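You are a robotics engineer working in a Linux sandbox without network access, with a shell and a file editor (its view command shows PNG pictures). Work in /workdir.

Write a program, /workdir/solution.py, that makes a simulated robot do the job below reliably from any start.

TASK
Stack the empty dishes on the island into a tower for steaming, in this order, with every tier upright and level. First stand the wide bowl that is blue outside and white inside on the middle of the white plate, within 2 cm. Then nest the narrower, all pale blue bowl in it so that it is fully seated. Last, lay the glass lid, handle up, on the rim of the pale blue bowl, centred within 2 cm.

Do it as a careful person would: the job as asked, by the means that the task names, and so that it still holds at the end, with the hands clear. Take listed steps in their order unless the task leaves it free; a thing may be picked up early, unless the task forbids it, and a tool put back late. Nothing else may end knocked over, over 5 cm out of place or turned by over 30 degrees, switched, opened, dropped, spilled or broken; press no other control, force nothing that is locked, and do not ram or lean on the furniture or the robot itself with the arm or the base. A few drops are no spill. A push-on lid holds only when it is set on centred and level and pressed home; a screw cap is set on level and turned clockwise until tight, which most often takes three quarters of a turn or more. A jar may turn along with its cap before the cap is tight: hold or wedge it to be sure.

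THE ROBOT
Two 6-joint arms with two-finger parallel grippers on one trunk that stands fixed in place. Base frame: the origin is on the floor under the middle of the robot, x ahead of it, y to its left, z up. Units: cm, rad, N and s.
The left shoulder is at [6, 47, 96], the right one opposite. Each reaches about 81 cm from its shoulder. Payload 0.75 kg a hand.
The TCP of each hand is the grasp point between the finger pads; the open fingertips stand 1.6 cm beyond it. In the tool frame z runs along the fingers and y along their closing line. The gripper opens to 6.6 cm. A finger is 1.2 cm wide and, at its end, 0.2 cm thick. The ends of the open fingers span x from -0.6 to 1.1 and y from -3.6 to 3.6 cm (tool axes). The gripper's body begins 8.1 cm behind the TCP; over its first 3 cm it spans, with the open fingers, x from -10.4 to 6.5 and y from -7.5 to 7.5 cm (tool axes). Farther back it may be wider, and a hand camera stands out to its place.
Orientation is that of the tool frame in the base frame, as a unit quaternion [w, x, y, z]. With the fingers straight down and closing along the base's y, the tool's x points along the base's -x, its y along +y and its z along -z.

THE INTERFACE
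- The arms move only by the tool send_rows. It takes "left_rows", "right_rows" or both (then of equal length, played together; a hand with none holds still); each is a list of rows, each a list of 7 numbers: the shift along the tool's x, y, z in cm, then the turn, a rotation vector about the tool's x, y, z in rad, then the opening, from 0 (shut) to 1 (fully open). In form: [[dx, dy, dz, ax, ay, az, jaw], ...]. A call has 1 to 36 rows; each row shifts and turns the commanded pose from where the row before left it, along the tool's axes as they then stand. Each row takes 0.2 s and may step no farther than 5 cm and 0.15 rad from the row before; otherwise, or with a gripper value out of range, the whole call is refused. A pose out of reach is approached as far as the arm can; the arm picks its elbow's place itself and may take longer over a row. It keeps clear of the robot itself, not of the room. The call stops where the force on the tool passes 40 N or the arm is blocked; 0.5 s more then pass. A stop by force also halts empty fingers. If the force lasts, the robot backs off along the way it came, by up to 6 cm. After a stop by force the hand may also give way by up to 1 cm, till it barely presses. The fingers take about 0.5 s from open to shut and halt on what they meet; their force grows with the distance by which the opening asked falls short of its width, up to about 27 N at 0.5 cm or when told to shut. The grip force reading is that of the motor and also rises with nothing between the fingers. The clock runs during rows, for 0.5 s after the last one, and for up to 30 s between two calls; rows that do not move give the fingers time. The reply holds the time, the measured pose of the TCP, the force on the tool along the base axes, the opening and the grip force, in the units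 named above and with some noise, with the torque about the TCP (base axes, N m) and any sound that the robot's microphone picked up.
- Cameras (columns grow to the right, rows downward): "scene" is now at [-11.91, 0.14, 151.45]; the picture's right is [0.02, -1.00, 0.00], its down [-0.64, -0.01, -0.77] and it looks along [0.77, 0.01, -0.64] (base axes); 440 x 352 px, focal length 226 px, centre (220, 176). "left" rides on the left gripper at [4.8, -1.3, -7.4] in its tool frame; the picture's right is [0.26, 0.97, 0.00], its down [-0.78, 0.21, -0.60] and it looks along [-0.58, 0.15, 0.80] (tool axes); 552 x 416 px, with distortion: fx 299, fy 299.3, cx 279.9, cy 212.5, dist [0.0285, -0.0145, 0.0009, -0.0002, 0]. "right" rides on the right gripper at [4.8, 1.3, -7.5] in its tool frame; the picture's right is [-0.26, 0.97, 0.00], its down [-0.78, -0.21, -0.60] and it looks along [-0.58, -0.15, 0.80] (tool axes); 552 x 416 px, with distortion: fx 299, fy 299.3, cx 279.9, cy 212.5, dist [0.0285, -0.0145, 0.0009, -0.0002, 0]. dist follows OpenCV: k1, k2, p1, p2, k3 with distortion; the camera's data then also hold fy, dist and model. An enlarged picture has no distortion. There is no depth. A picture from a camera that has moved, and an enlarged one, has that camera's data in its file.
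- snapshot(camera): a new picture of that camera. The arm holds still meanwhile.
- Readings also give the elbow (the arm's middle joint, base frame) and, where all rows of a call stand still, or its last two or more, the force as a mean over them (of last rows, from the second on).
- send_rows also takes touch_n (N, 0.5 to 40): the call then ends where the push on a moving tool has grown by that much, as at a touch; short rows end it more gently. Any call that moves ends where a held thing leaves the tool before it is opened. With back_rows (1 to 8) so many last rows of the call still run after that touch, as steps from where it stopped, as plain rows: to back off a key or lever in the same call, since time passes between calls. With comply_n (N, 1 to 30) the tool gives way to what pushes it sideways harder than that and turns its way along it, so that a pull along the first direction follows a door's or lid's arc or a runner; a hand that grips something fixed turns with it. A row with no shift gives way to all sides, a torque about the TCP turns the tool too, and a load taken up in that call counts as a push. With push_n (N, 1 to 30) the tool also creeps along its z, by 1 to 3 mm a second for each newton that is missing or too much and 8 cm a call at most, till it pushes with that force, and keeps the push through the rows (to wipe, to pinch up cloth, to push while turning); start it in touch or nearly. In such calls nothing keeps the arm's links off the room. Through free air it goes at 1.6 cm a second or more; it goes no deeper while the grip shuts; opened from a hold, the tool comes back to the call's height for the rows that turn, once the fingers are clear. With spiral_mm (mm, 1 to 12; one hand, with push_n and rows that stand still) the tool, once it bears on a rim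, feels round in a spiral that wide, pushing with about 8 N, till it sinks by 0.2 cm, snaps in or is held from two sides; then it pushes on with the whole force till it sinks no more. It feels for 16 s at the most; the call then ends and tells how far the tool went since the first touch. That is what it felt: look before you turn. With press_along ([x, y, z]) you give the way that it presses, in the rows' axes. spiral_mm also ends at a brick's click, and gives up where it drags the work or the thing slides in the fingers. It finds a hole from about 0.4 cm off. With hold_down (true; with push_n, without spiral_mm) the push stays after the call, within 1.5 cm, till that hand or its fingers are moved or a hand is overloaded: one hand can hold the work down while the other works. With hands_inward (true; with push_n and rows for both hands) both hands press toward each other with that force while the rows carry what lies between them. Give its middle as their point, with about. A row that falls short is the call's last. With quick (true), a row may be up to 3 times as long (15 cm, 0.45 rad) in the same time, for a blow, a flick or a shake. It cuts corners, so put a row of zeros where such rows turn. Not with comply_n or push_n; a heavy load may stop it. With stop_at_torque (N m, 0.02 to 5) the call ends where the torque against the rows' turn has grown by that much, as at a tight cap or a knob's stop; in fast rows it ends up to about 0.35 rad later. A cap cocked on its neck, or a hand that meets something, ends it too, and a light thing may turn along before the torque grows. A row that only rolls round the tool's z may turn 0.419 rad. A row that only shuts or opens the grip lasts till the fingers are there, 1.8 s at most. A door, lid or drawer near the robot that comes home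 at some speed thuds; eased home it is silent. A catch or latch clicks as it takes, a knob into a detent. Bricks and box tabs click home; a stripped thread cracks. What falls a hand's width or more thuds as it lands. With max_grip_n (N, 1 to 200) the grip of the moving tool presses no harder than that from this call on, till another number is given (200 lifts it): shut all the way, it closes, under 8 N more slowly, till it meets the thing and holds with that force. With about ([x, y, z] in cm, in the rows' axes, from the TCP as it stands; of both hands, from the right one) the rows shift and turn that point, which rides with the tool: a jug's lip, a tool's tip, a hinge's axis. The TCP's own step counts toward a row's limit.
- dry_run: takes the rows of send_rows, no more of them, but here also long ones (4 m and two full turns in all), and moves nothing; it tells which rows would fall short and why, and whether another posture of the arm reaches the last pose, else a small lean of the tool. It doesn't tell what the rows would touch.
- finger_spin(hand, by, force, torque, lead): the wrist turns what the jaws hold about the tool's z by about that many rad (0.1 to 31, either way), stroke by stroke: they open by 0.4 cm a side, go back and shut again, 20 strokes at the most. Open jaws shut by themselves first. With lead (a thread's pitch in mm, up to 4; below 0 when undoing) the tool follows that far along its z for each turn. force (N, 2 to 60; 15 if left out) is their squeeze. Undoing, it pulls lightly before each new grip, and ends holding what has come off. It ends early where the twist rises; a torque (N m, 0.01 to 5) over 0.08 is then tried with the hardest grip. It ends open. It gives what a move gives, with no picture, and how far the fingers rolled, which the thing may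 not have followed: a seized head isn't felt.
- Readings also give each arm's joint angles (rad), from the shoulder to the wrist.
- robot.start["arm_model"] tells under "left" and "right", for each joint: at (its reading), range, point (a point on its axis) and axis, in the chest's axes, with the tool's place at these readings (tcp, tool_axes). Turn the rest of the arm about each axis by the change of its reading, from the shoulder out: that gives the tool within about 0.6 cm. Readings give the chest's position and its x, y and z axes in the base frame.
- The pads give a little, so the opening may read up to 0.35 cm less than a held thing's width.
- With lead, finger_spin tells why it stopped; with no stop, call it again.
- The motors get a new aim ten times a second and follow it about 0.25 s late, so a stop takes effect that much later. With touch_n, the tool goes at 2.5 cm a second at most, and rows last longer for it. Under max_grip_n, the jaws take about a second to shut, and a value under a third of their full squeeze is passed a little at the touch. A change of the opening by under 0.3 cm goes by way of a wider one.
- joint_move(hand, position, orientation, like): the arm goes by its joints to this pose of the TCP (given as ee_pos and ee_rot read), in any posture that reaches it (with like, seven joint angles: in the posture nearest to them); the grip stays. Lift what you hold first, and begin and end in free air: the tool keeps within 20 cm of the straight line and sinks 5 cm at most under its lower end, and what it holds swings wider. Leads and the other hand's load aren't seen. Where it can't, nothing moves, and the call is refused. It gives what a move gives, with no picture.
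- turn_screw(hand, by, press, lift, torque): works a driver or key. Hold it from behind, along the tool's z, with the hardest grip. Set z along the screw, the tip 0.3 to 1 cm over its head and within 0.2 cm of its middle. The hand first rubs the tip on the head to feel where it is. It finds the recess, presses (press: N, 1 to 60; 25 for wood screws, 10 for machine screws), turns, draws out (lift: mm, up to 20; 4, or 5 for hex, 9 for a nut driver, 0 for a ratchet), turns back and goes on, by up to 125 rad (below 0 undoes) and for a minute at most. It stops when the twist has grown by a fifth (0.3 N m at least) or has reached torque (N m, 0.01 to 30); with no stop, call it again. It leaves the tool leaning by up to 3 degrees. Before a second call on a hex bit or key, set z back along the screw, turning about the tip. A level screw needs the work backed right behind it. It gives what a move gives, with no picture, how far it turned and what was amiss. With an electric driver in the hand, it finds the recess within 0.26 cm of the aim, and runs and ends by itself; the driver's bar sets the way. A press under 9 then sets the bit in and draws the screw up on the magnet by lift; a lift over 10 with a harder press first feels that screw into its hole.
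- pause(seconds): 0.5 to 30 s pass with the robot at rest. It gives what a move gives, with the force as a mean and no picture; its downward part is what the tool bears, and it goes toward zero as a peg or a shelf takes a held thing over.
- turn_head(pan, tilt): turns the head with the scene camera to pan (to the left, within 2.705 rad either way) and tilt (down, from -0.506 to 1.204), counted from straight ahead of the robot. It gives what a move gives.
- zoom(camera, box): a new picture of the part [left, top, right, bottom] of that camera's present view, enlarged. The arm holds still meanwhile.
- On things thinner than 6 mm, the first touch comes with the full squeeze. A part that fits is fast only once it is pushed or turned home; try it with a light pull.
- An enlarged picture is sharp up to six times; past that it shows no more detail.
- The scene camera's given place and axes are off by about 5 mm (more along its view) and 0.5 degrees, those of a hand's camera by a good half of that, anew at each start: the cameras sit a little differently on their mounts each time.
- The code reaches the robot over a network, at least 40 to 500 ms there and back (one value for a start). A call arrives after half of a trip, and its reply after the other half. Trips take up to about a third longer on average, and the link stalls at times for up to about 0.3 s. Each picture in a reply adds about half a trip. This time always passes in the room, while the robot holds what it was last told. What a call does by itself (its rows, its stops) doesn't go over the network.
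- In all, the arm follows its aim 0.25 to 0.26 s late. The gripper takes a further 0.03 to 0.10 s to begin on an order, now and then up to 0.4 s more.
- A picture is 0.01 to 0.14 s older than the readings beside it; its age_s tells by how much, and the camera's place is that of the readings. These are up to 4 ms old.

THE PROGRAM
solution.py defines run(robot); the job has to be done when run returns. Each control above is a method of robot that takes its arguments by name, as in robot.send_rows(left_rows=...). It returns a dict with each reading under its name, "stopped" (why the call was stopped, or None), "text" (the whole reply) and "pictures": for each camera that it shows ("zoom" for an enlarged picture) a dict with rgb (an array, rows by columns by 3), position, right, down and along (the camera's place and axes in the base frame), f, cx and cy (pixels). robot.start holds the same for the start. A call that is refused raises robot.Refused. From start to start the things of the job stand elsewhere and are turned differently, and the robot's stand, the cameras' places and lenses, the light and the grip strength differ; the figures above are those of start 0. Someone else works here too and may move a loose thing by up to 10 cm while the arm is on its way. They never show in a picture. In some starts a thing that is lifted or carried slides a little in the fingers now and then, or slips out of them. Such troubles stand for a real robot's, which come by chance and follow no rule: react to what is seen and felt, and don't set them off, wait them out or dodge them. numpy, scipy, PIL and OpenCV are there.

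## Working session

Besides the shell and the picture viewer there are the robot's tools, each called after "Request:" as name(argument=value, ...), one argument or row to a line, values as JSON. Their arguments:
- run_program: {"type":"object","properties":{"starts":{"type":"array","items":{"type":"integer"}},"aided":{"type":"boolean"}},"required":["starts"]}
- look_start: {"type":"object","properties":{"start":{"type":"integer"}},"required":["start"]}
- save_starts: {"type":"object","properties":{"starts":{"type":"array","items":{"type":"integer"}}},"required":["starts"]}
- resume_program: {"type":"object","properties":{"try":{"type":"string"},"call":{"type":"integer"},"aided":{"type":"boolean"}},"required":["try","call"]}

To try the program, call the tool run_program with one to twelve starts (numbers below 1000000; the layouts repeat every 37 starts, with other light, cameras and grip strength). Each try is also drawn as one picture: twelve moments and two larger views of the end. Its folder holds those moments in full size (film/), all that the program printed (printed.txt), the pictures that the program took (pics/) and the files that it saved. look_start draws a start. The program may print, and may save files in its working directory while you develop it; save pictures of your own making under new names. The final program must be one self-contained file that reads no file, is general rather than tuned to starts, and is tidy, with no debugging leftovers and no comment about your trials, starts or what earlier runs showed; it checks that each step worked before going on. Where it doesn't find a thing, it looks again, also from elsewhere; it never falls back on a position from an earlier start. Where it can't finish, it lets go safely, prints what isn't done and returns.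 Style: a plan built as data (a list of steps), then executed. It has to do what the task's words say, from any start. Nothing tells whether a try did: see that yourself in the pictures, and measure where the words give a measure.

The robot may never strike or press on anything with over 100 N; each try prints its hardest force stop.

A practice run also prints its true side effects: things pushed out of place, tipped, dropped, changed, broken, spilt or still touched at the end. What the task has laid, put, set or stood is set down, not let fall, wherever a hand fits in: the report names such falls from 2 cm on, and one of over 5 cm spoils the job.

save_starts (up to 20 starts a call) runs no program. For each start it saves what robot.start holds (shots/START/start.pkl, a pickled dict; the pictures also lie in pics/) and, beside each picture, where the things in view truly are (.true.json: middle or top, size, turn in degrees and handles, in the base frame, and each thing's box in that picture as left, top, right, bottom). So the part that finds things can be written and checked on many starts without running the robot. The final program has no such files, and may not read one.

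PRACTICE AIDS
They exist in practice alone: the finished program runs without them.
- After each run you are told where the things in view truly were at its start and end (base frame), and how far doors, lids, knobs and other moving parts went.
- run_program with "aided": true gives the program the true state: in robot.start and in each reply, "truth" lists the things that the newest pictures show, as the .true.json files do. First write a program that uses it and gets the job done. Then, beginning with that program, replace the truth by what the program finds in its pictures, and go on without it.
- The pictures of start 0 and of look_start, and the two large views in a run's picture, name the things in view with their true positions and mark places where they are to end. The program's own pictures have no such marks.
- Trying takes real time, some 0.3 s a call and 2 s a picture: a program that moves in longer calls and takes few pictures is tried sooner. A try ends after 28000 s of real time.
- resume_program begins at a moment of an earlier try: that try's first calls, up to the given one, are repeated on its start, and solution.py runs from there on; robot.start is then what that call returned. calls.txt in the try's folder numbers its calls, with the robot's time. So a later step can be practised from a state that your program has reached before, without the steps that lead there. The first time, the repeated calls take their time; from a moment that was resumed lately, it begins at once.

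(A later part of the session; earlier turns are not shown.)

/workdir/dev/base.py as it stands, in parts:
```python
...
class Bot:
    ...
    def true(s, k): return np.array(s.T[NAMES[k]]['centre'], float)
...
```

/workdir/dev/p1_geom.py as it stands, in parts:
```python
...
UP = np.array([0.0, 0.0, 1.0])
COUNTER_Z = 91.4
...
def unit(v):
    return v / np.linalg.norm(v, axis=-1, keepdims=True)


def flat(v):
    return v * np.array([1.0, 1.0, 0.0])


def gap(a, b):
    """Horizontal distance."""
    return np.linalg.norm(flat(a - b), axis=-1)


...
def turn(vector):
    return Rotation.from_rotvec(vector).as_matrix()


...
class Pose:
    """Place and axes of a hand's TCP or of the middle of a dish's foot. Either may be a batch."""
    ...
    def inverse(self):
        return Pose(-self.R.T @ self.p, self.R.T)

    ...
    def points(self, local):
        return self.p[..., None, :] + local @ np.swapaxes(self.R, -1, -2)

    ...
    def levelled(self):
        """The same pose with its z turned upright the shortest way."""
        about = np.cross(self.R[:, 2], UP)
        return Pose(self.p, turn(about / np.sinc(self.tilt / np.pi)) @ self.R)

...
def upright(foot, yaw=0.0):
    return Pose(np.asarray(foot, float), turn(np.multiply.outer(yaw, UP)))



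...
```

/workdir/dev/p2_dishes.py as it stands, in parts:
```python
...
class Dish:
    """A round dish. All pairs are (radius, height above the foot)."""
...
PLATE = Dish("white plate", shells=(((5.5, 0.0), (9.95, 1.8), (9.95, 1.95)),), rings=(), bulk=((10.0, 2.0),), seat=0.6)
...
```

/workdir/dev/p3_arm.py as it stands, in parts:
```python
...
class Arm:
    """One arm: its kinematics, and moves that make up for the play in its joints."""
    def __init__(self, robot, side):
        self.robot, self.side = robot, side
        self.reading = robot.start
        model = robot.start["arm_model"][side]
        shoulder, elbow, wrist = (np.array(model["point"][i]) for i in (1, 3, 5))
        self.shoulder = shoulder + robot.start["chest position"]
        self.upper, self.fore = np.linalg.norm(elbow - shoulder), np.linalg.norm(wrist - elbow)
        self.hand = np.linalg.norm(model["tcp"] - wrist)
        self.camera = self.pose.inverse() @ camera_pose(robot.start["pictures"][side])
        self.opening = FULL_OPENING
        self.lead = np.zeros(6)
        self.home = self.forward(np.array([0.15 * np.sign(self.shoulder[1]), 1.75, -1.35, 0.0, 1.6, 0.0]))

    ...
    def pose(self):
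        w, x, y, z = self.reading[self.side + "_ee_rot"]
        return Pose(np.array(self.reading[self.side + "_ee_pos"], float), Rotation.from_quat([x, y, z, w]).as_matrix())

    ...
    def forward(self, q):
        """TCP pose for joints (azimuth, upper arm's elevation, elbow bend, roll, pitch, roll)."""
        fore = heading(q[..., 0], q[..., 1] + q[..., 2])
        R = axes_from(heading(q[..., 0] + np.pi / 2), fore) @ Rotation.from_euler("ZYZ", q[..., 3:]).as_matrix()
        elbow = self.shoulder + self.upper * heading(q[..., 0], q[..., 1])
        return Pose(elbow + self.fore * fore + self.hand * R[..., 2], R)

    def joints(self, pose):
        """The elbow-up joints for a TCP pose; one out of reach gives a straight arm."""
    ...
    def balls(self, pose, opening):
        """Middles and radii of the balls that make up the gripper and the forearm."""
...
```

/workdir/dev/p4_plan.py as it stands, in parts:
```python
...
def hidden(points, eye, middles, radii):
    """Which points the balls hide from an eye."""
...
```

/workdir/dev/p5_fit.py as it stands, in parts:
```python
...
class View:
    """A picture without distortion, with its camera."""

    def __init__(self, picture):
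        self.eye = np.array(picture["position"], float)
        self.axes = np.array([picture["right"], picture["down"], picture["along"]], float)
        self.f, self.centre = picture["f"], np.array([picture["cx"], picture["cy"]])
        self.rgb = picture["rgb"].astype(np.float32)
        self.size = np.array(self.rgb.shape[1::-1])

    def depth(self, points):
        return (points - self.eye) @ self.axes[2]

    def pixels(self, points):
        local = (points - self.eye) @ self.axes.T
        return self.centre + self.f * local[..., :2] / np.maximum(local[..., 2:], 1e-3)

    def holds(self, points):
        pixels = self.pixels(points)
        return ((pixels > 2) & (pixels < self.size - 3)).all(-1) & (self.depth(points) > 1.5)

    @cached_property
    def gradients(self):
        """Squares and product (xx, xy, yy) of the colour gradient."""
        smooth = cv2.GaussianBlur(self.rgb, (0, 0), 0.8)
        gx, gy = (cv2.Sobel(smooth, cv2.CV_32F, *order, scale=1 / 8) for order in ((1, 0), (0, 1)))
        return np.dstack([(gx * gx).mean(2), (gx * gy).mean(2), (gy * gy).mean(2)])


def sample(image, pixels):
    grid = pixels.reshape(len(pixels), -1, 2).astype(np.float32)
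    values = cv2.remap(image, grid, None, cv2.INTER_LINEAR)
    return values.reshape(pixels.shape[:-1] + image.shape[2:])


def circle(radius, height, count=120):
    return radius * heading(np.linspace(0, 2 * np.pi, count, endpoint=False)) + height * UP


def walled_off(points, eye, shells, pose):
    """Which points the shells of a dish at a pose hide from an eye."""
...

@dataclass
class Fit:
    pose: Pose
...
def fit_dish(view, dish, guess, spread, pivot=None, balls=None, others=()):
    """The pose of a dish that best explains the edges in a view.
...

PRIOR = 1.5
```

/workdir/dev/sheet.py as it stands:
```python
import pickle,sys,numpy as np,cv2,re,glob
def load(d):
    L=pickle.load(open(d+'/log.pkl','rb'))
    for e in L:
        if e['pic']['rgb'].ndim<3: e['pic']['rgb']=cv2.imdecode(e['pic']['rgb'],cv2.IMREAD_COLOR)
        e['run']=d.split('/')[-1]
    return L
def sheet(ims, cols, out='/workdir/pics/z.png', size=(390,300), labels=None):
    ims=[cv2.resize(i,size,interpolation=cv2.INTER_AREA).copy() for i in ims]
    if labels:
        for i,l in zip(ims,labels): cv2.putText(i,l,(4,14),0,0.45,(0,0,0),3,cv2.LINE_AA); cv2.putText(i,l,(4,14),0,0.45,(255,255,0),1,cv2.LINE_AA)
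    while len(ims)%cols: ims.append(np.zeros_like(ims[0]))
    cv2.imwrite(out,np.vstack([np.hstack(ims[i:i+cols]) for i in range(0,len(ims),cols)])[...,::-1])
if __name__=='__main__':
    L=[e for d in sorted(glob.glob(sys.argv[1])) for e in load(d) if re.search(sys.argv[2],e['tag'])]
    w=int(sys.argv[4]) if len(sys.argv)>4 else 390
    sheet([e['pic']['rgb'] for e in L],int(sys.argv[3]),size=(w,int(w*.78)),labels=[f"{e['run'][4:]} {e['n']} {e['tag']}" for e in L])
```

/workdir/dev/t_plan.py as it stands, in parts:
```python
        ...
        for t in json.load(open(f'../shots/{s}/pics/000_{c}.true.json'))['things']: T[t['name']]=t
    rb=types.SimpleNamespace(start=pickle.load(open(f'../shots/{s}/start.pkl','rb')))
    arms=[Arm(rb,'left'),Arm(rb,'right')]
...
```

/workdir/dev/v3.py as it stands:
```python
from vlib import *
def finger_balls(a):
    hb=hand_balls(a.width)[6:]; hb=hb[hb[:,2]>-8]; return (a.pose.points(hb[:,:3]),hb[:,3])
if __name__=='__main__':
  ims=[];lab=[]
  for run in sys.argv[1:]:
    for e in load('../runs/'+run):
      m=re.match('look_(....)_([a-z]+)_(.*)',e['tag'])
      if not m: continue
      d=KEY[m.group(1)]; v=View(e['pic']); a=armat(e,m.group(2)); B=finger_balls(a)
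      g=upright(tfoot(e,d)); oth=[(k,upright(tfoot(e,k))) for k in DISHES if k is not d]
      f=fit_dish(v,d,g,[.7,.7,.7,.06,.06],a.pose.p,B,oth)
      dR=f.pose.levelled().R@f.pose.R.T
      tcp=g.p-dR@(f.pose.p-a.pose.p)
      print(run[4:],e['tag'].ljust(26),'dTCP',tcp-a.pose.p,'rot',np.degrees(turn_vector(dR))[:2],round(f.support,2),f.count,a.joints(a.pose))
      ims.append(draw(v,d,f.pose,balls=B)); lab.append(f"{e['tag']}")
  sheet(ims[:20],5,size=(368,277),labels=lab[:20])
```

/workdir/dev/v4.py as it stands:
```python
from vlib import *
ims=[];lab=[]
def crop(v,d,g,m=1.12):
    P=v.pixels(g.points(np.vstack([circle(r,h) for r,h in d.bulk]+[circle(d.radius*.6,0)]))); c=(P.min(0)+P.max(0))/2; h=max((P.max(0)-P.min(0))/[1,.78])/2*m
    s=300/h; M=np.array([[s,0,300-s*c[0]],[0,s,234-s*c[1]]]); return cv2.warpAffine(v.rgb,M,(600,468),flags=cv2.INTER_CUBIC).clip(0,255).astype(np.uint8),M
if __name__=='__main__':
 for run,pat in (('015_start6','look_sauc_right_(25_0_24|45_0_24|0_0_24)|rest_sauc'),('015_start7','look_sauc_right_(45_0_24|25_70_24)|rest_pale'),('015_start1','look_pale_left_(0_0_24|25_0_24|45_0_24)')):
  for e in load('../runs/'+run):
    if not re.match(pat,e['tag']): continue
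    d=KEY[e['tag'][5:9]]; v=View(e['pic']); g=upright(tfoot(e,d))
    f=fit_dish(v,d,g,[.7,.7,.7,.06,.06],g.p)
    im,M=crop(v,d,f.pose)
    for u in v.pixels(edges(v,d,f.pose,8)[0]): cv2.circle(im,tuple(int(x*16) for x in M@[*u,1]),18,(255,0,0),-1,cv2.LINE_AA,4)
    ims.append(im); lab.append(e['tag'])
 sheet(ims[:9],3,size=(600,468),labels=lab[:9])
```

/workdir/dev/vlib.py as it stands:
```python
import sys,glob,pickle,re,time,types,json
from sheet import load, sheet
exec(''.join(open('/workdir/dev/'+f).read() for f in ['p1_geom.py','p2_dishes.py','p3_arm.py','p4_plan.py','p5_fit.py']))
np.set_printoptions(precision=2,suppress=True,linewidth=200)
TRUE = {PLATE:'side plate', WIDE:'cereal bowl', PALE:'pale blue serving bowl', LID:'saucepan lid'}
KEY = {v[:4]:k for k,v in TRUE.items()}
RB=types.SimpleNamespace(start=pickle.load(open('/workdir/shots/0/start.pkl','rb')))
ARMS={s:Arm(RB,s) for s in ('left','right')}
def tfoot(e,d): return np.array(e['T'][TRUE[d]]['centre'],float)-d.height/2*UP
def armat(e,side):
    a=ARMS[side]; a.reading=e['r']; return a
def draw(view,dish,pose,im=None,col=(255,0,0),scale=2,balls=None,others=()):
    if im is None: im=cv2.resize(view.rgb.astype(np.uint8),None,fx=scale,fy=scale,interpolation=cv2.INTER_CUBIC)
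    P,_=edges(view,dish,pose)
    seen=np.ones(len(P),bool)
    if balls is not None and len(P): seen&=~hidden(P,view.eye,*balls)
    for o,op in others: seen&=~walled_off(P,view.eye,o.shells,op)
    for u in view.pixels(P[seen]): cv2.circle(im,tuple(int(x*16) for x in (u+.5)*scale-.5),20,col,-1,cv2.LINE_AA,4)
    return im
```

```bash
cd /workdir/dev; python3 - <<'E'
s=open('p2_dishes.py').read()
a=s.index('PLATE = ')
s=s[:a]+'''PLATE = Dish("white plate", shells=(((5.5, 0.0), (9.99, 1.81), (9.95, 1.95)),), rings=(), bulk=((10.0, 2.0),), seat=0.6)
WIDE = Dish("wide blue and white bowl",
            shells=(((3.5, 0.0), (5.06, 1.6), (6.07, 2.7), (6.89, 4.0), (7.32, 5.3), (7.47, 6.77)),),
            rings=((7.46, 6.78), (3.5, 0.85)), bulk=((7.5, 6.8),), seat=0.8,
            pinch=(7.5, 6.8), flare=0.35, width=(0.35, 2.0), loose=3.2)
PALE = Dish("pale blue bowl",
            shells=(((3.45, 0.07), (3.76, 0.7), (4.36, 2.3), (5.17, 5.0), (5.9, 8.2)),),
            rings=((5.92, 8.19), (5.69, 8.35), (3.38, 0.91)), bulk=((6.0, 8.3),), seat=8.35,
            pinch=(5.75, 8.3), flare=0.26, width=(0.2, 1.5), loose=2.0)
LID = Dish("glass lid",
           shells=(((8.1, 0.0), (9.0, 0.79), (9.0, 0.95), (8.1, 1.48)), ((1.16, 3.2), (0.85, 4.3)),
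                   ((1.58, 4.47), (1.94, 4.85), (2.01, 5.46), (1.69, 5.8))),
           rings=((8.21, 1.4), (8.05, 0.01)), bulk=((9.0, 1.6), (6.0, 3.0), (2.0, 5.8)),
           pinch=(0.0, 5.1), width=(1.5, 4.6))
DISHES = (PLATE, WIDE, PALE, LID)
'''
open('p2_dishes.py','w').write(s)
E
python3 v4.py; cat > v5.py <<'E'
from vlib import *
for run in sorted(glob.glob('../runs/015*'))+sorted(glob.glob('../runs/009*')):
    o=[]
    for e in load(run):
        if not e['tag'].startswith('rest'): continue
        d=KEY[e['tag'][5:9]]; v=View(e['pic']); g=upright(tfoot(e,d)); oth=[(k,upright(tfoot(e,k))) for k in DISHES if k is not d]
        f=fit_dish(v,d,g,[1.5,1.5,1.5,.1,.1],g.p+d.height/2*UP,None,oth); f2=fit_dish(v,d,g,[1.5,1.5,1.5,0,0],None,None,oth)
        dp=f2.pose.p-g.p; ray=unit(g.p-v.eye); r=dp@ray
        o.append('%s %.2f %5.2f|%5.2f %5.2f t%.1f'%(e['tag'][5:9],f.support,r,*(dp-r*ray)[1:],np.degrees(f.pose.tilt)))
    print(run[8:],'  '.join(o))
E
python3 v5.py
```

```text
015_start0 side 1.00 -0.57|-0.36  0.64 t0.6  cere 0.96  0.47|-0.52  0.53 t0.7  pale 0.97 -1.70|-0.25  0.34 t0.9  sauc 0.83 -0.44|-0.51  0.67 t1.3
015_start1 side 0.94  0.57|-0.05  0.95 t0.2  cere 0.97  2.56| 0.05  0.67 t0.6  pale 0.86  0.14|-0.17  0.69 t0.5  sauc 0.84  0.27| 0.06  0.77 t1.3
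015_start3 side 0.99  1.02| 0.53  0.07 t0.4  cere 0.99  1.97| 0.68 -0.03 t0.9  pale 0.90 -0.13| 0.26 -0.04 t0.4  sauc 0.89  0.72| 0.80 -0.16 t1.0
015_start5 side 1.00 -0.11|-0.61  0.11 t0.2  cere 0.97  1.08|-0.69  0.24 t0.5  pale 0.94 -1.18|-0.52 -0.10 t0.1  sauc 0.76  0.01|-0.68  0.19 t0.4
015_start6 side 0.92 -0.04| 0.73  0.06 t0.4  cere 0.96  0.49| 0.52 -0.27 t0.4  pale 0.85  0.01| 0.84  0.10 t0.1  sauc 0.85 -0.65| 0.52 -0.23 t0.8
015_start7 side 1.00 -0.00|-0.37  0.06 t1.1  cere 0.98  1.53|-0.49  0.19 t1.1  pale 0.86 -0.76|-0.26 -0.20 t0.4  sauc 0.92 -0.48|-0.49  0.20 t1.1
009_start0 side 1.00 -0.59|-0.36  0.64 t0.6  cere 0.97  0.47|-0.52  0.53 t0.7  pale 0.95 -1.70|-0.25  0.34 t0.9  sauc 0.83 -0.46|-0.51  0.67 t1.3
009_start1 side 0.94  0.57|-0.05  0.95 t0.3  cere 0.97  2.54| 0.05  0.67 t0.6  pale 0.86  0.13|-0.17  0.69 t0.5  sauc 0.84  0.28| 0.06  0.77 t1.3
009_start2 side 1.00 -0.89| 0.61  0.67 t0.5  cere 0.98  0.02| 0.33  0.43 t0.7  pale 0.93 -1.86| 0.74  0.58 t0.7  sauc 0.83 -1.01| 0.36  0.70 t1.3
```

View /workdir/pics/z.png

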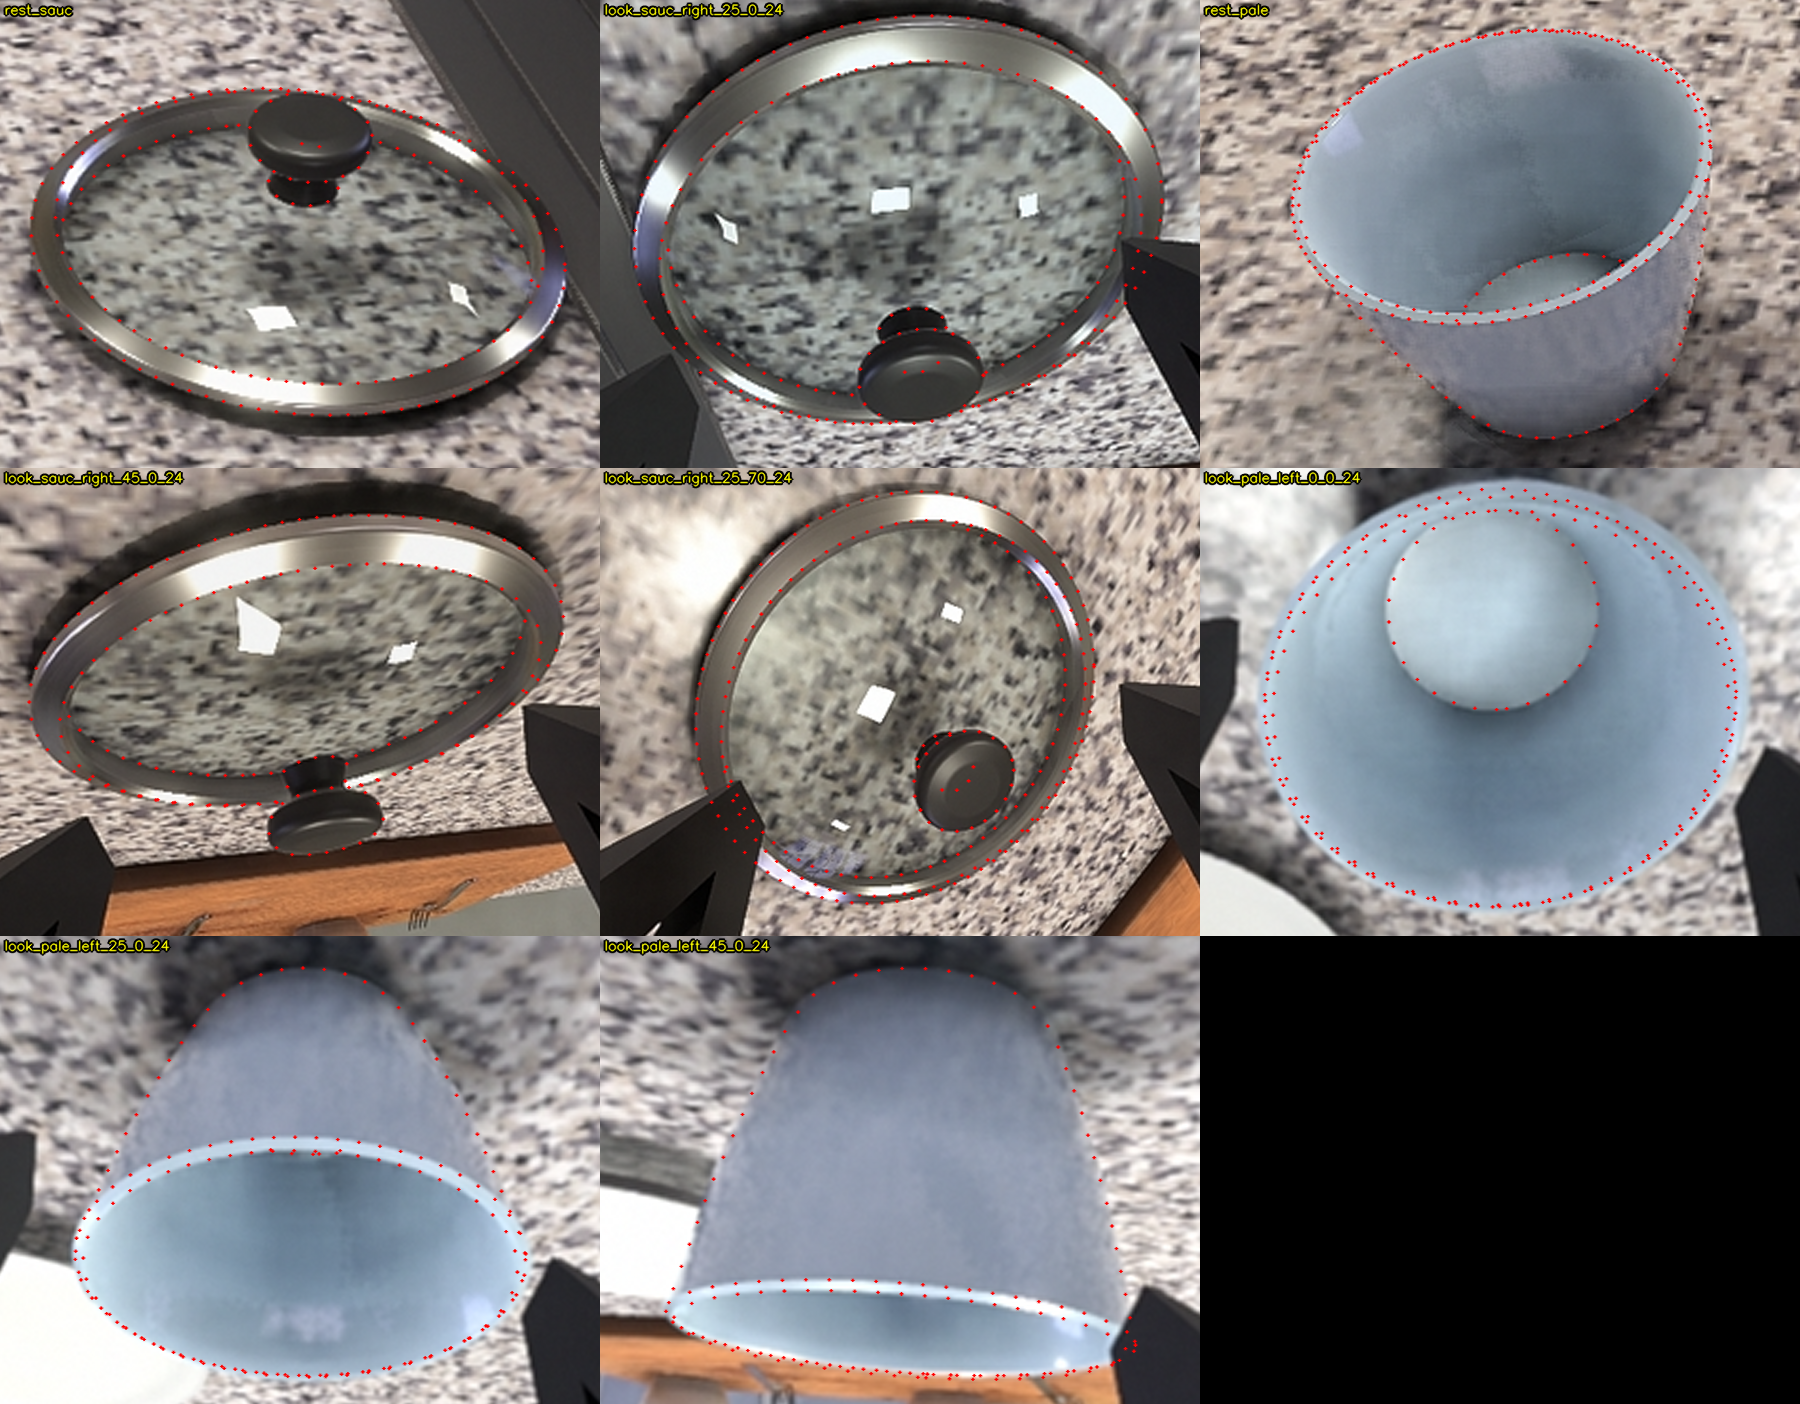

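```bash
cd /workdir/dev; python3 - <<'E'
s=open('p2_dishes.py').read()
s=s.replace("(((3.5, 0.0), (5.06, 1.6), (6.07, 2.7), (6.89, 4.0), (7.32, 5.3), (7.47, 6.77)),)","(((3.45, 0.05), (4.99, 1.67), (5.99, 2.76), (6.8, 4.04), (7.22, 5.32), (7.38, 6.77)),)").replace("((7.46, 6.78), (3.5, 0.85))","((7.35, 6.78), (3.46, 0.93))")
s=s.replace("(((3.45, 0.07), (3.76, 0.7), (4.36, 2.3), (5.17, 5.0), (5.9, 8.2)),)","(((3.48, 0.0), (3.79, 0.63), (4.4, 2.25), (5.22, 4.97), (5.95, 8.2)),)").replace("((5.92, 8.19), (5.69, 8.35), (3.38, 0.91))","((5.97, 8.19), (5.74, 8.35), (3.41, 0.85))")
open('p2_dishes.py','w').write(s)
E
cat > v6.py <<'E'
from vlib import *
from v3 import finger_balls
out=[]
for run in sorted(glob.glob('../runs/015*')):
    for e in load(run):
      m=re.match('look_(....)_([a-z]+)_(.*)',e['tag'])
      if not m: continue
      d=KEY[m.group(1)]; v=View(e['pic']); a=armat(e,m.group(2)); B=finger_balls(a)
      g=upright(tfoot(e,d)); oth=[(k,upright(tfoot(e,k))) for k in DISHES if k is not d]
      f=fit_dish(v,d,g,[.7,.7,.7,.06,.06],a.pose.p,B,oth)
      out.append(dict(run=run[8:],key=m.group(1),side=m.group(2),var=m.group(3),tcp=(a.pose.p,a.pose.R),fit=(f.pose.p,f.pose.R),foot=g.p,sup=f.support,h=d.height))
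pickle.dump(out,open('/tmp/looks.pkl','wb'))
E
python3 v6.py; cat > v7.py <<'E'
from vlib import *
from scipy.optimize import least_squares
L=pickle.load(open('/tmp/looks.pkl','rb'))
def res(o,x):
    a=ARMS[o['side']]; T=Pose(*o['tcp']); true=a.forward(a.joints(T)+x[:6])
    if len(x)>6: true=true@Pose(x[6:9],turn(x[9:12]))
    D=true@(T.inverse()@Pose(*o['fit'])); c=D.points(np.array([[0,0,o['h']*.8]]))[0]
    return np.r_[c-o['foot']-o['h']*.8*UP, D.R[:2,2]*15]
for run in sorted({o['run'] for o in L}):
  for side in ('left','right'):
    O=[o for o in L if o['run']==run and o['side']==side]
    r0=np.array([res(o,np.zeros(6)) for o in O])
    s=least_squares(lambda x: np.r_[np.concatenate([res(o,x) for o in O]),x*5],np.zeros(6)); r=s.fun[:-6].reshape(-1,5)
    s2=least_squares(lambda x: np.r_[np.concatenate([res(o,x) for o in O]),x*np.r_[[5]*6,[1]*3,[30]*3]],np.zeros(12)); r2=s2.fun[:-12].reshape(-1,5)
    rms=lambda r:'%.2f/%.1f°'%(np.sqrt((r[:,:3]**2).sum(1).mean()),np.degrees(np.sqrt((r[:,3:]**2).sum(1).mean())/15))
    print(run,side[0],len(O),rms(r0),rms(r),np.degrees(s.x),rms(r2),np.degrees(s2.x[:6]),s2.x[6:9])
# transfer between looks
for name,piv in (('tcp',0),('mid',10),('wrist',20)):
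  E=[]
  for o in L:
    for p in L:
      if (o['run'],o['side'],o['key'],o['var'],p['var'])==(p['run'],p['side'],p['key'],'25_0_24','45_0_24') or (o['run'],o['side'],o['key'],o['var'],p['var'])==(p['run'],p['side'],p['key'],'0_0_24','25_0_24'):
        def loc(u,dR):
            T=Pose(*u['tcp']); w=T.p-piv*T.R[:,2]; D=Pose(*u['fit']); return w+dR@(D.points(np.array([[0,0,u['h']*.8]]))[0]-w)
        D=Pose(*o['fit']); dR=D.levelled().R@D.R.T
        E.append(loc(o,dR)-loc(p,dR))
  E=np.array(E); print(name,len(E),np.sqrt((E**2).mean(0)),np.abs(E).max(0))
E
python3 v7.py; python3 v5.py | cut -c1-170
```

```text
015_start0 l 8 0.42/2.2° 0.13/0.4° [ 0.18  0.44 -0.3  -0.68 -0.2  -2.8 ] 0.10/0.4° [ 0.16  0.3  -0.21 -0.71 -0.21 -2.62] [ 0.05  0.05 -0.08]
015_start0 r 7 0.65/1.0° 0.39/0.9° [-0.19 -0.22 -0.08 -0.21  0.15  0.78] 0.34/0.8° [-0.12  0.1  -0.02 -0.29  0.48  0.64] [-0.03 -0.09  0.29]
015_start1 l 11 0.92/5.4° 0.44/0.8° [-1.54  0.26 -0.02  3.83 -0.09  2.92] 0.28/0.6° [-1.57 -0.26  0.58  3.66 -0.15  3.17] [ 0.47  0.03 -0.13]
015_start1 r 8 0.76/1.7° 0.22/0.8° [ 0.02 -0.74  0.56 -0.91  0.91 -0.2 ] 0.20/0.7° [ 0.07 -0.51  0.38 -0.99  0.88 -0.14] [-0.11 -0.03  0.09]
015_start3 l 15 1.13/4.3° 0.51/1.0° [-1.68 -0.15  1.    3.36  0.48  0.99] 0.30/0.7° [-1.71 -0.73  1.07  3.25 -0.17  1.48] [ 0.5   0.09 -0.38]
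015_start3 r 9 1.11/1.6° 0.33/0.9° [ 0.49  0.76 -0.31 -1.75 -0.24  4.11] 0.19/0.7° [ 0.52  0.24 -0.18 -1.66 -0.52  3.77] [ 0.26 -0.09 -0.31]
015_start5 l 14 0.87/1.0° 0.24/0.6° [ 0.34 -0.4  -0.12  0.34  0.25 -1.05] 0.16/0.5° [ 0.28 -0.33 -0.02  0.12  0.38 -0.52] [0.02 0.18 0.12]
015_start5 r 10 1.48/4.3° 0.44/0.6° [ 1.56  0.73 -0.05 -2.5  -1.17 -2.63] 0.33/0.5° [ 1.51  0.32 -0.02 -2.62 -1.55 -2.17] [ 0.24  0.18 -0.26]
015_start6 l 8 0.53/1.1° 0.21/0.7° [ 0.68 -0.08  0.45 -1.43  0.78  3.02] 0.19/0.7° [ 0.63 -0.15  0.58 -1.38  0.98  3.05] [0.03 0.08 0.02]
015_start6 r 10 1.06/2.6° 0.21/0.8° [-0.52 -0.45  0.1   1.21  1.29  1.4 ] 0.18/0.8° [-0.51 -0.35  0.35  1.12  1.59  1.33] [ 0.   -0.01  0.17]
015_start7 l 14 1.88/5.2° 0.65/1.7° [ 1.09 -0.44  0.43 -2.17  2.73 -3.5 ] 0.61/1.7° [ 1.01 -0.14  0.52 -2.15  3.13 -2.98] [-0.16  0.19  0.26]
015_start7 r 11 0.40/0.7° 0.19/0.7° [-0.04 -0.12  0.43  0.22  0.02 -0.51] 0.14/0.6° [-0.07 -0.2   0.36  0.18 -0.   -0.09] [-0.06  0.14 -0.08]
tcp 30 [0.33 0.35 0.28] [1.07 1.21 0.55]
mid 30 [0.31 0.32 0.24] [1.22 1.15 0.61]
wrist 30 [0.3  0.29 0.24] [1.36 1.09 0.74]
015_start0 side 1.00 -0.57|-0.36  0.64 t0.6  cere 0.96 -0.70|-0.49  0.47 t0.8  pale 0.97 -0.95|-0.24  0.38 t0.9  sauc 0.83 -0.44|-0.51  0.67 t1.3
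015_start1 side 0.94  0.57|-0.05  0.95 t0.2  cere 0.97  1.41| 0.06  0.61 t0.7  pale 0.86  0.81|-0.16  0.74 t0.5  sauc 0.84  0.27| 0.06  0.77 t1.3
015_start3 side 0.99  1.02| 0.53  0.07 t0.4  cere 0.99  0.94| 0.69 -0.07 t0.8  pale 0.91  0.55| 0.28 -0.01 t0.4  sauc 0.89  0.72| 0.80 -0.16 t1.0
015_start5 side 1.00 -0.11|-0.61  0.11 t0.2  cere 0.98  0.07|-0.66  0.20 t0.5  pale 0.95 -0.53|-0.50 -0.06 t0.1  sauc 0.76  0.01|-0.68  0.19 t0.4
015_start6 side 0.92 -0.04| 0.73  0.06 t0.4  cere 0.96 -0.61| 0.54 -0.31 t0.4  pale 0.87  0.64| 0.86  0.13 t0.1  sauc 0.85 -0.65| 0.52 -0.23 t0.8
015_start7 side 1.00 -0.00|-0.37  0.06 t1.1  cere 0.99  0.52|-0.46  0.15 t1.1  pale 0.87 -0.14|-0.24 -0.17 t0.4  sauc 0.92 -0.48|-0.49  0.20 t1.1
009_start0 side 1.00 -0.59|-0.36  0.64 t0.6  cere 0.97 -0.70|-0.49  0.47 t0.8  pale 0.95 -0.94|-0.24  0.38 t0.9  sauc 0.83 -0.46|-0.51  0.67 t1.3
009_start1 side 0.94  0.57|-0.05  0.95 t0.3  cere 0.98  1.41| 0.06  0.61 t0.7  pale 0.85  0.83|-0.16  0.74 t0.4  sauc 0.84  0.28| 0.06  0.77 t1.3
009_start2 side 1.00 -0.89| 0.61  0.67 t0.5  cere 0.99 -0.78| 0.33  0.37 t0.7  pale 0.93 -1.20| 0.76  0.62 t0.7  sauc 0.83 -1.01| 0.36  0.70 t1.3
```

```bash
cd /workdir/dev; cat >> v7.py <<'E'
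for run,side in (('015_start7','left'),('015_start1','left'),('015_start3','left'),('015_start0','right')):
    O=[o for o in L if o['run']==run and o['side']==side]
    s2=least_squares(lambda x: np.r_[np.concatenate([res(o,x) for o in O]),x*np.r_[[5]*6,[1]*3,[30]*3]],np.zeros(12),loss='soft_l1',f_scale=.2); r2=s2.fun[:-12].reshape(-1,5)
    for o,r in zip(O,r2):
        if np.abs(r).max()>.3: print(run,o['key'],o['var'].ljust(10),'%.2f'%o['sup'],r[:3],np.degrees(r[3:]/15))
E
python3 v7.py | tail -n +16
```

```text
015_start7 pale 0_0_24     0.90 [-0.35  0.06 -0.  ] [-0.72 -0.19]
015_start7 pale 45_0_24    0.86 [-0.47  0.06  0.21] [-1.14 -0.47]
015_start7 pale 25_70_24   0.86 [-0.33  0.15  0.05] [-0.73 -0.99]
015_start7 pale 25_-70_24  0.88 [-0.3   0.02  0.23] [-1.68  0.18]
015_start7 cere 25_0_24    0.98 [ 0.09 -0.38 -0.27] [0.36 0.3 ]
015_start7 cere 45_0_24    0.48 [2.01 0.99 0.  ] [3.75 2.01]
015_start7 cere 25_0_34    0.99 [ 0.34 -0.64 -0.3 ] [0.35 0.38]
015_start7 side 25_-70_24  0.80 [ 0.02 -0.14 -0.4 ] [0.73 2.83]
015_start1 pale 0_0_24     0.74 [ 0.27 -0.05 -0.5 ] [ 0.77 -0.97]
015_start1 pale 25_0_34    0.79 [ 0.23 -0.01 -0.31] [ 0.69 -0.04]
015_start3 pale 0_0_24     0.83 [ 0.28  0.01 -0.35] [-0.12  0.51]
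015_start3 pale 45_0_24    0.81 [ 0.21  0.   -0.4 ] [ 0.15 -0.07]
015_start3 pale 25_70_24   0.83 [ 0.32 -0.02 -0.1 ] [0.43 0.3 ]
015_start3 pale 25_-70_24  0.76 [ 0.31 -0.03 -0.05] [ 0.77 -0.59]
015_start0 sauc 25_0_34    0.72 [ 0.45  0.   -0.85] [1.64 1.19]
```

```bash
cd /workdir/dev; cat > p6_search.py <<'E'


# ---------------------------------------------------------------------------- searching the counter

CELL = 0.25
COUNTER_GRID = np.stack(np.meshgrid(np.arange(15, 100, CELL), np.arange(-70, 70, CELL), [COUNTER_Z], indexing="ij"), -1)[:, :, 0]


def colour_traits(colours, stone):
    """Brightness and blueness of colours, against the counter's stone."""
    red, green, blue = np.moveaxis(colours / stone, -1, 0)
    return (red + green + blue) / 3, (blue - red) / (blue + red + 0.02)


def patch_traits(view, dish, pose, patch, stone):
    points = pose.points(circle(*patch, 90))
    points = points[view.holds(points) & ~walled_off(points, view.eye, dish.shells, pose)]
    if len(points) < 8:
        return None
    brightness, blueness = colour_traits(sample(view.rgb, view.pixels(points)), stone)
    return np.median(brightness), np.median(blueness), np.median(np.abs(np.diff(brightness))) / np.median(brightness)


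class Map:
    """The counter as seen from above, put together from views that share one eye."""

    def __init__(self, views):
        self.views, self.eye = views, views[0].eye
        self.rgb = np.zeros(COUNTER_GRID.shape, np.float32)
        self.seen = np.zeros(COUNTER_GRID.shape[:2], bool)
        for view in views:
            held = view.holds(COUNTER_GRID)
            self.rgb[held] = sample(view.rgb, view.pixels(COUNTER_GRID))[held]
            self.seen |= held
        grey = self.rgb.mean(2)
        grain = cv2.medianBlur(np.abs(grey - cv2.blur(grey, (5, 5))).clip(0, 25).__mul__(10).astype(np.uint8), 15)
        self.grain = grain
        self.stone = np.median(self.rgb[self.seen & (grain >= np.percentile(grain[self.seen], 70))], axis=0)

    def candidates(self, dish, count=12):
        """Places on the counter where the picture shows a ring like the dish's rim, the clearest first."""
        radius, height = max(dish.shells[0])
        scale = (self.eye[2] - COUNTER_Z) / (self.eye[2] - COUNTER_Z - height)
        xx, xy, yy = np.moveaxis(gradient_squares(self.rgb), -1, 0)
        v, u = np.mgrid[-50:51, -50:51]
        band = np.exp(-0.5 * (np.hypot(u, v) - radius * scale / CELL) ** 2)
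        twice = 2 * np.arctan2(v, u)
        score = sum(cv2.filter2D(part / (xx + yy + 6.0), -1, band * wave / band.sum())
                    for part, wave in ((xx - yy, np.cos(twice)), (2 * xy, np.sin(twice))))
        peaks = score == cv2.dilate(score, np.ones((13, 13)))
        order = np.argsort(-score[peaks])[:count]
        spots = COUNTER_GRID[peaks][order]
        return [upright(flat(self.eye + (spot - self.eye) / scale) + COUNTER_Z * UP) for spot in spots], score[peaks][order]
E
python3 - <<'E'
s=open('p5_fit.py').read()
a=s.index('    @cached_property'); b=s.index('def sample')
s=s[:a]+'''    @cached_property
    def gradients(self):
        return gradient_squares(self.rgb)


def gradient_squares(rgb):
    """Squares and product (xx, xy, yy) of a picture's colour gradient."""
    smooth = cv2.GaussianBlur(rgb, (0, 0), 0.8)
    gx, gy = (cv2.Sobel(smooth, cv2.CV_32F, *order, scale=1 / 8) for order in ((1, 0), (0, 1)))
    return np.dstack([(gx * gx).mean(2), (gx * gy).mean(2), (gy * gy).mean(2)])


'''+s[b:]
s=s.replace("\nPRIOR = 1.5\n","").replace("@dataclass\nclass Fit","PRIOR = 1.5\n\n\n@dataclass\nclass Fit")
open('p5_fit.py','w').write(s)
s=open('vlib.py').read()
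s=s.replace("'p5_fit.py']","'p5_fit.py','p6_search.py']")
open('vlib.py','w').write(s)
E
cat > v8.py <<'E'
from vlib import *
ims=[]
for run in sorted(glob.glob('../runs/015*'))+['../runs/009_start2']:
    L=[e for e in load(run) if e['tag']=='tile']; t0=time.time(); M=Map([View(e['pic']) for e in L]); o=[]
    for d in DISHES:
        C,S=M.candidates(d); g=[gap(c.p,tfoot(L[0],d)) for c in C]; i=int(np.argmin(g))
        o.append('%s #%d %.1f s%.2f/%.2f'%(TRUE[d][:4],i,g[i],S[i],S[3]))
    print(run[8:],M.stone,' | '.join(o),'%.2fs'%(time.time()-t0))
    ims+=[M.rgb[::-1,::-1].astype(np.uint8)]
ims.append(np.dstack([M.grain[::-1,::-1]]*3))
sheet(ims,4,size=(448,272))
# colour stats
P={PLATE:[(6.5,1.0)],WIDE:[(6.5,4.6),(7.35,5.3)],PALE:[(5.2,6.0)],LID:[(1.0,5.8),(5,2.5)]}
S={}
for s in range(37):
    st=pickle.load(open(f'../shots/{s}/start.pkl','rb')); v=View(st['pictures']['scene']); M=Map([v])
    T={t['name']:t for t in json.load(open(f'../shots/{s}/pics/000_scene.true.json'))['things']}
    rb=types.SimpleNamespace(start=st); A=[Arm(rb,h) for h in('left','right')]
    S.setdefault('stone',[]).append(M.stone)
    for d in DISHES:
        if TRUE[d] not in T: continue
        g=upright([*T[TRUE[d]]['centre'][:2],COUNTER_Z])
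        if any(hidden(g.points(circle(d.radius,d.height/2)),v.eye,*a.balls(a.pose,6.6)).mean()>.1 for a in A): continue
        g=fit_dish(v,d,g,[1,1,0,0,0]).pose
        for p in P[d]: S.setdefault((d.name,p),[]).append(patch_traits(v,d,g,p,M.stone))
for k,v in S.items(): v=np.array(v); print(k,len(v),v.min(0),np.median(v,0),v.max(0))
E
python3 v8.py
```

```text
015_start0 [144.73 139.75 142.59] side #6 1.6 s0.31/0.36 | cere #0 1.3 s0.83/0.35 | pale #0 1.5 s0.84/0.42 | sauc #2 0.9 s0.37/0.37 0.17s
015_start1 [189.78 187.77 186.28] side #3 0.8 s0.33/0.33 | cere #0 1.4 s0.85/0.36 | pale #0 1.7 s0.70/0.37 | sauc #0 1.9 s0.59/0.34 0.18s
015_start3 [199.42 193.53 186.93] side #0 0.6 s0.72/0.31 | cere #1 1.1 s0.54/0.33 | pale #0 0.4 s0.60/0.39 | sauc #0 1.0 s0.65/0.34 0.20s
015_start5 [157.58 139.28 142.31] side #0 0.6 s0.85/0.32 | cere #0 0.8 s0.75/0.37 | pale #0 0.7 s0.78/0.36 | sauc #0 0.7 s0.51/0.37 0.21s
015_start6 [191.34 180.19 173.67] side #0 0.8 s0.83/0.35 | cere #0 0.7 s0.85/0.39 | pale #0 0.9 s0.66/0.35 | sauc #0 0.8 s0.62/0.41 0.17s
015_start7 [184.11 169.17 159.73] side #0 0.5 s0.82/0.32 | cere #0 0.5 s0.74/0.40 | pale #0 0.4 s0.60/0.34 | sauc #0 0.6 s0.67/0.42 0.18s
009_start2 [174.46 162.41 156.66] side #0 1.7 s0.79/0.36 | cere #0 0.9 s0.75/0.34 | pale #0 1.8 s0.76/0.42 | sauc #0 1.3 s0.56/0.34 0.18s
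stone 37 [129.78 122.68 122.04] [168.3  161.76 155.47] [219.38 208.53 198.78]
('wide blue and white bowl', (6.5, 4.6)) 36 [ 0.98 -0.06  0.01] [ 1.17 -0.    0.01] [1.36 0.04 0.02]
('wide blue and white bowl', (7.35, 5.3)) 36 [0.79 0.01 0.01] [0.98 0.04 0.02] [1.12 0.07 0.03]
('white plate', (6.5, 1.0)) 27 [ 1.26 -0.01  0.  ] [1.39 0.01 0.  ] [1.53 0.06 0.01]
('pale blue bowl', (5.2, 6.0)) 27 [0.87 0.04 0.01] [1.1  0.15 0.01] [1.44 0.2  0.02]
('glass lid', (1.0, 5.8)) 15 [ 0.31 -0.05  0.01] [0.37 0.   0.01] [0.84 0.03 0.05]
('glass lid', (5, 2.5)) 15 [0.67 0.01 0.03] [0.77 0.02 0.06] [0.85 0.05 0.1 ]
```

View /workdir/pics/z.png

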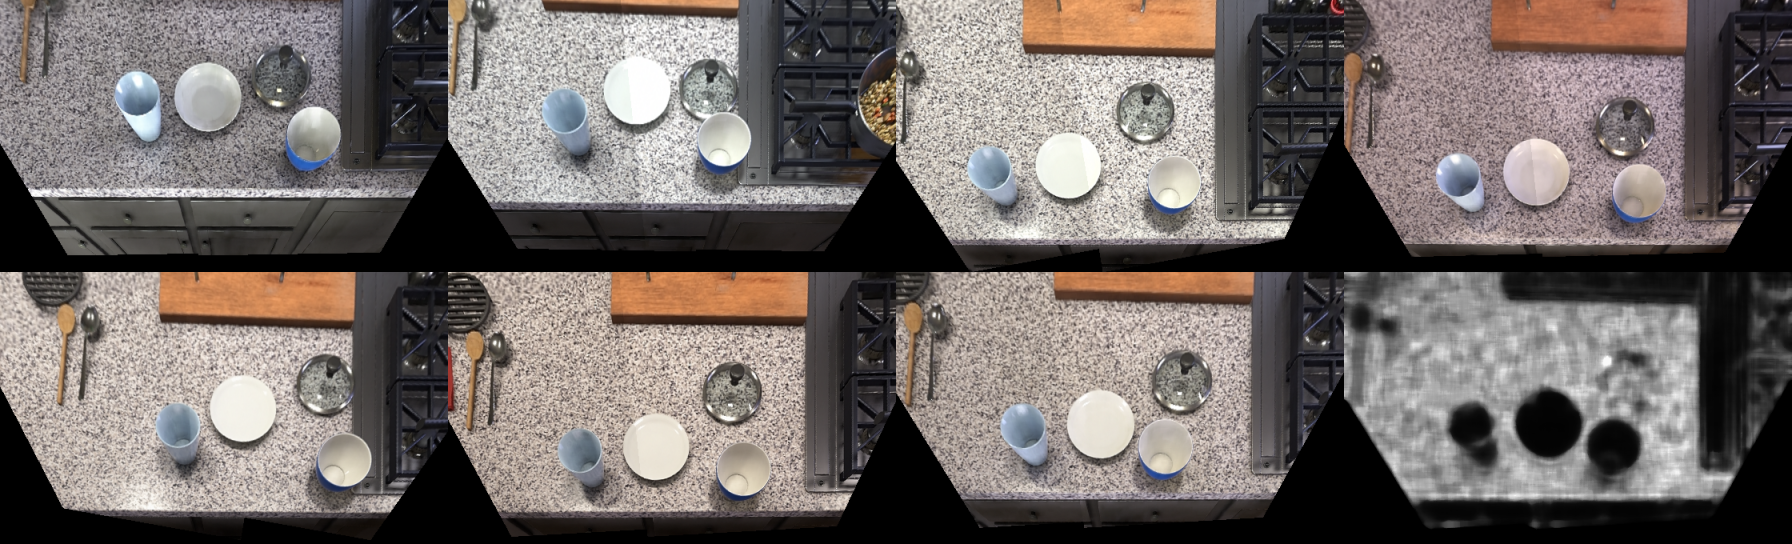

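```bash
cd /workdir/dev; cat > v9.py <<'E'
from vlib import *
ims=[]
for run in ('015_start0','015_start1'):
    L=[e for e in load('../runs/'+run) if e['tag']=='tile']; M=Map([View(e['pic']) for e in L]); d=PLATE
    p=tfoot(L[0],d); i,j=int((p[0]-15)/CELL),int((p[1]+70)/CELL); im=cv2.resize(M.rgb[i-60:i+60,j-60:j+60].astype(np.uint8),None,fx=4,fy=4,interpolation=cv2.INTER_CUBIC)
    c=M.eye+(p+1.81*UP-M.eye)*(M.eye[2]-91.4)/(M.eye[2]-93.21)
    cv2.circle(im,(int(((c[1]+70)/CELL-j+60)*4),int(((c[0]-15)/CELL-i+60)*4)),int(10.3*16),(255,0,0),1); ims.append(im)
    for e in L: print({k:(np.array(v) if k!='rgb' else v.shape) for k,v in e['pic'].items()})
    ims.append(L[0]['pic']['rgb'])
sheet(ims,4,size=(400,400))
E
python3 v9.py
```

```text
{'position': array([-11.91,   0.14, 151.45]), 'right': array([ 0.02, -1.  ,  0.  ]), 'down': array([-0.64, -0.01, -0.77]), 'along': array([ 0.77,  0.01, -0.64]), 'f': array(486.), 'cx': array(369.6), 'cy': array(154.6), 'age_s': array(0.05), 'rgb': (352, 440, 3)}
{'position': array([-11.91,   0.14, 151.45]), 'right': array([ 0.02, -1.  ,  0.  ]), 'down': array([-0.64, -0.01, -0.77]), 'along': array([ 0.77,  0.01, -0.64]), 'f': array(482.4), 'cx': array(57.1), 'cy': array(151.3), 'age_s': array(0.04), 'rgb': (352, 440, 3)}
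{'position': array([-11.55,  -0.14, 152.33]), 'right': array([-0.02, -1.  ,  0.  ]), 'down': array([-0.56,  0.01, -0.83]), 'along': array([ 0.83, -0.01, -0.56]), 'f': array(479.1), 'cx': array(382.5), 'cy': array(98.8), 'age_s': array(0.04), 'rgb': (352, 440, 3)}
{'position': array([-11.55,  -0.14, 152.33]), 'right': array([-0.02, -1.  ,  0.  ]), 'down': array([-0.56,  0.01, -0.83]), 'along': array([ 0.83, -0.01, -0.56]), 'f': array(482.9), 'cx': array(69.9), 'cy': array(101.5), 'age_s': array(0.04), 'rgb': (352, 440, 3)}
```

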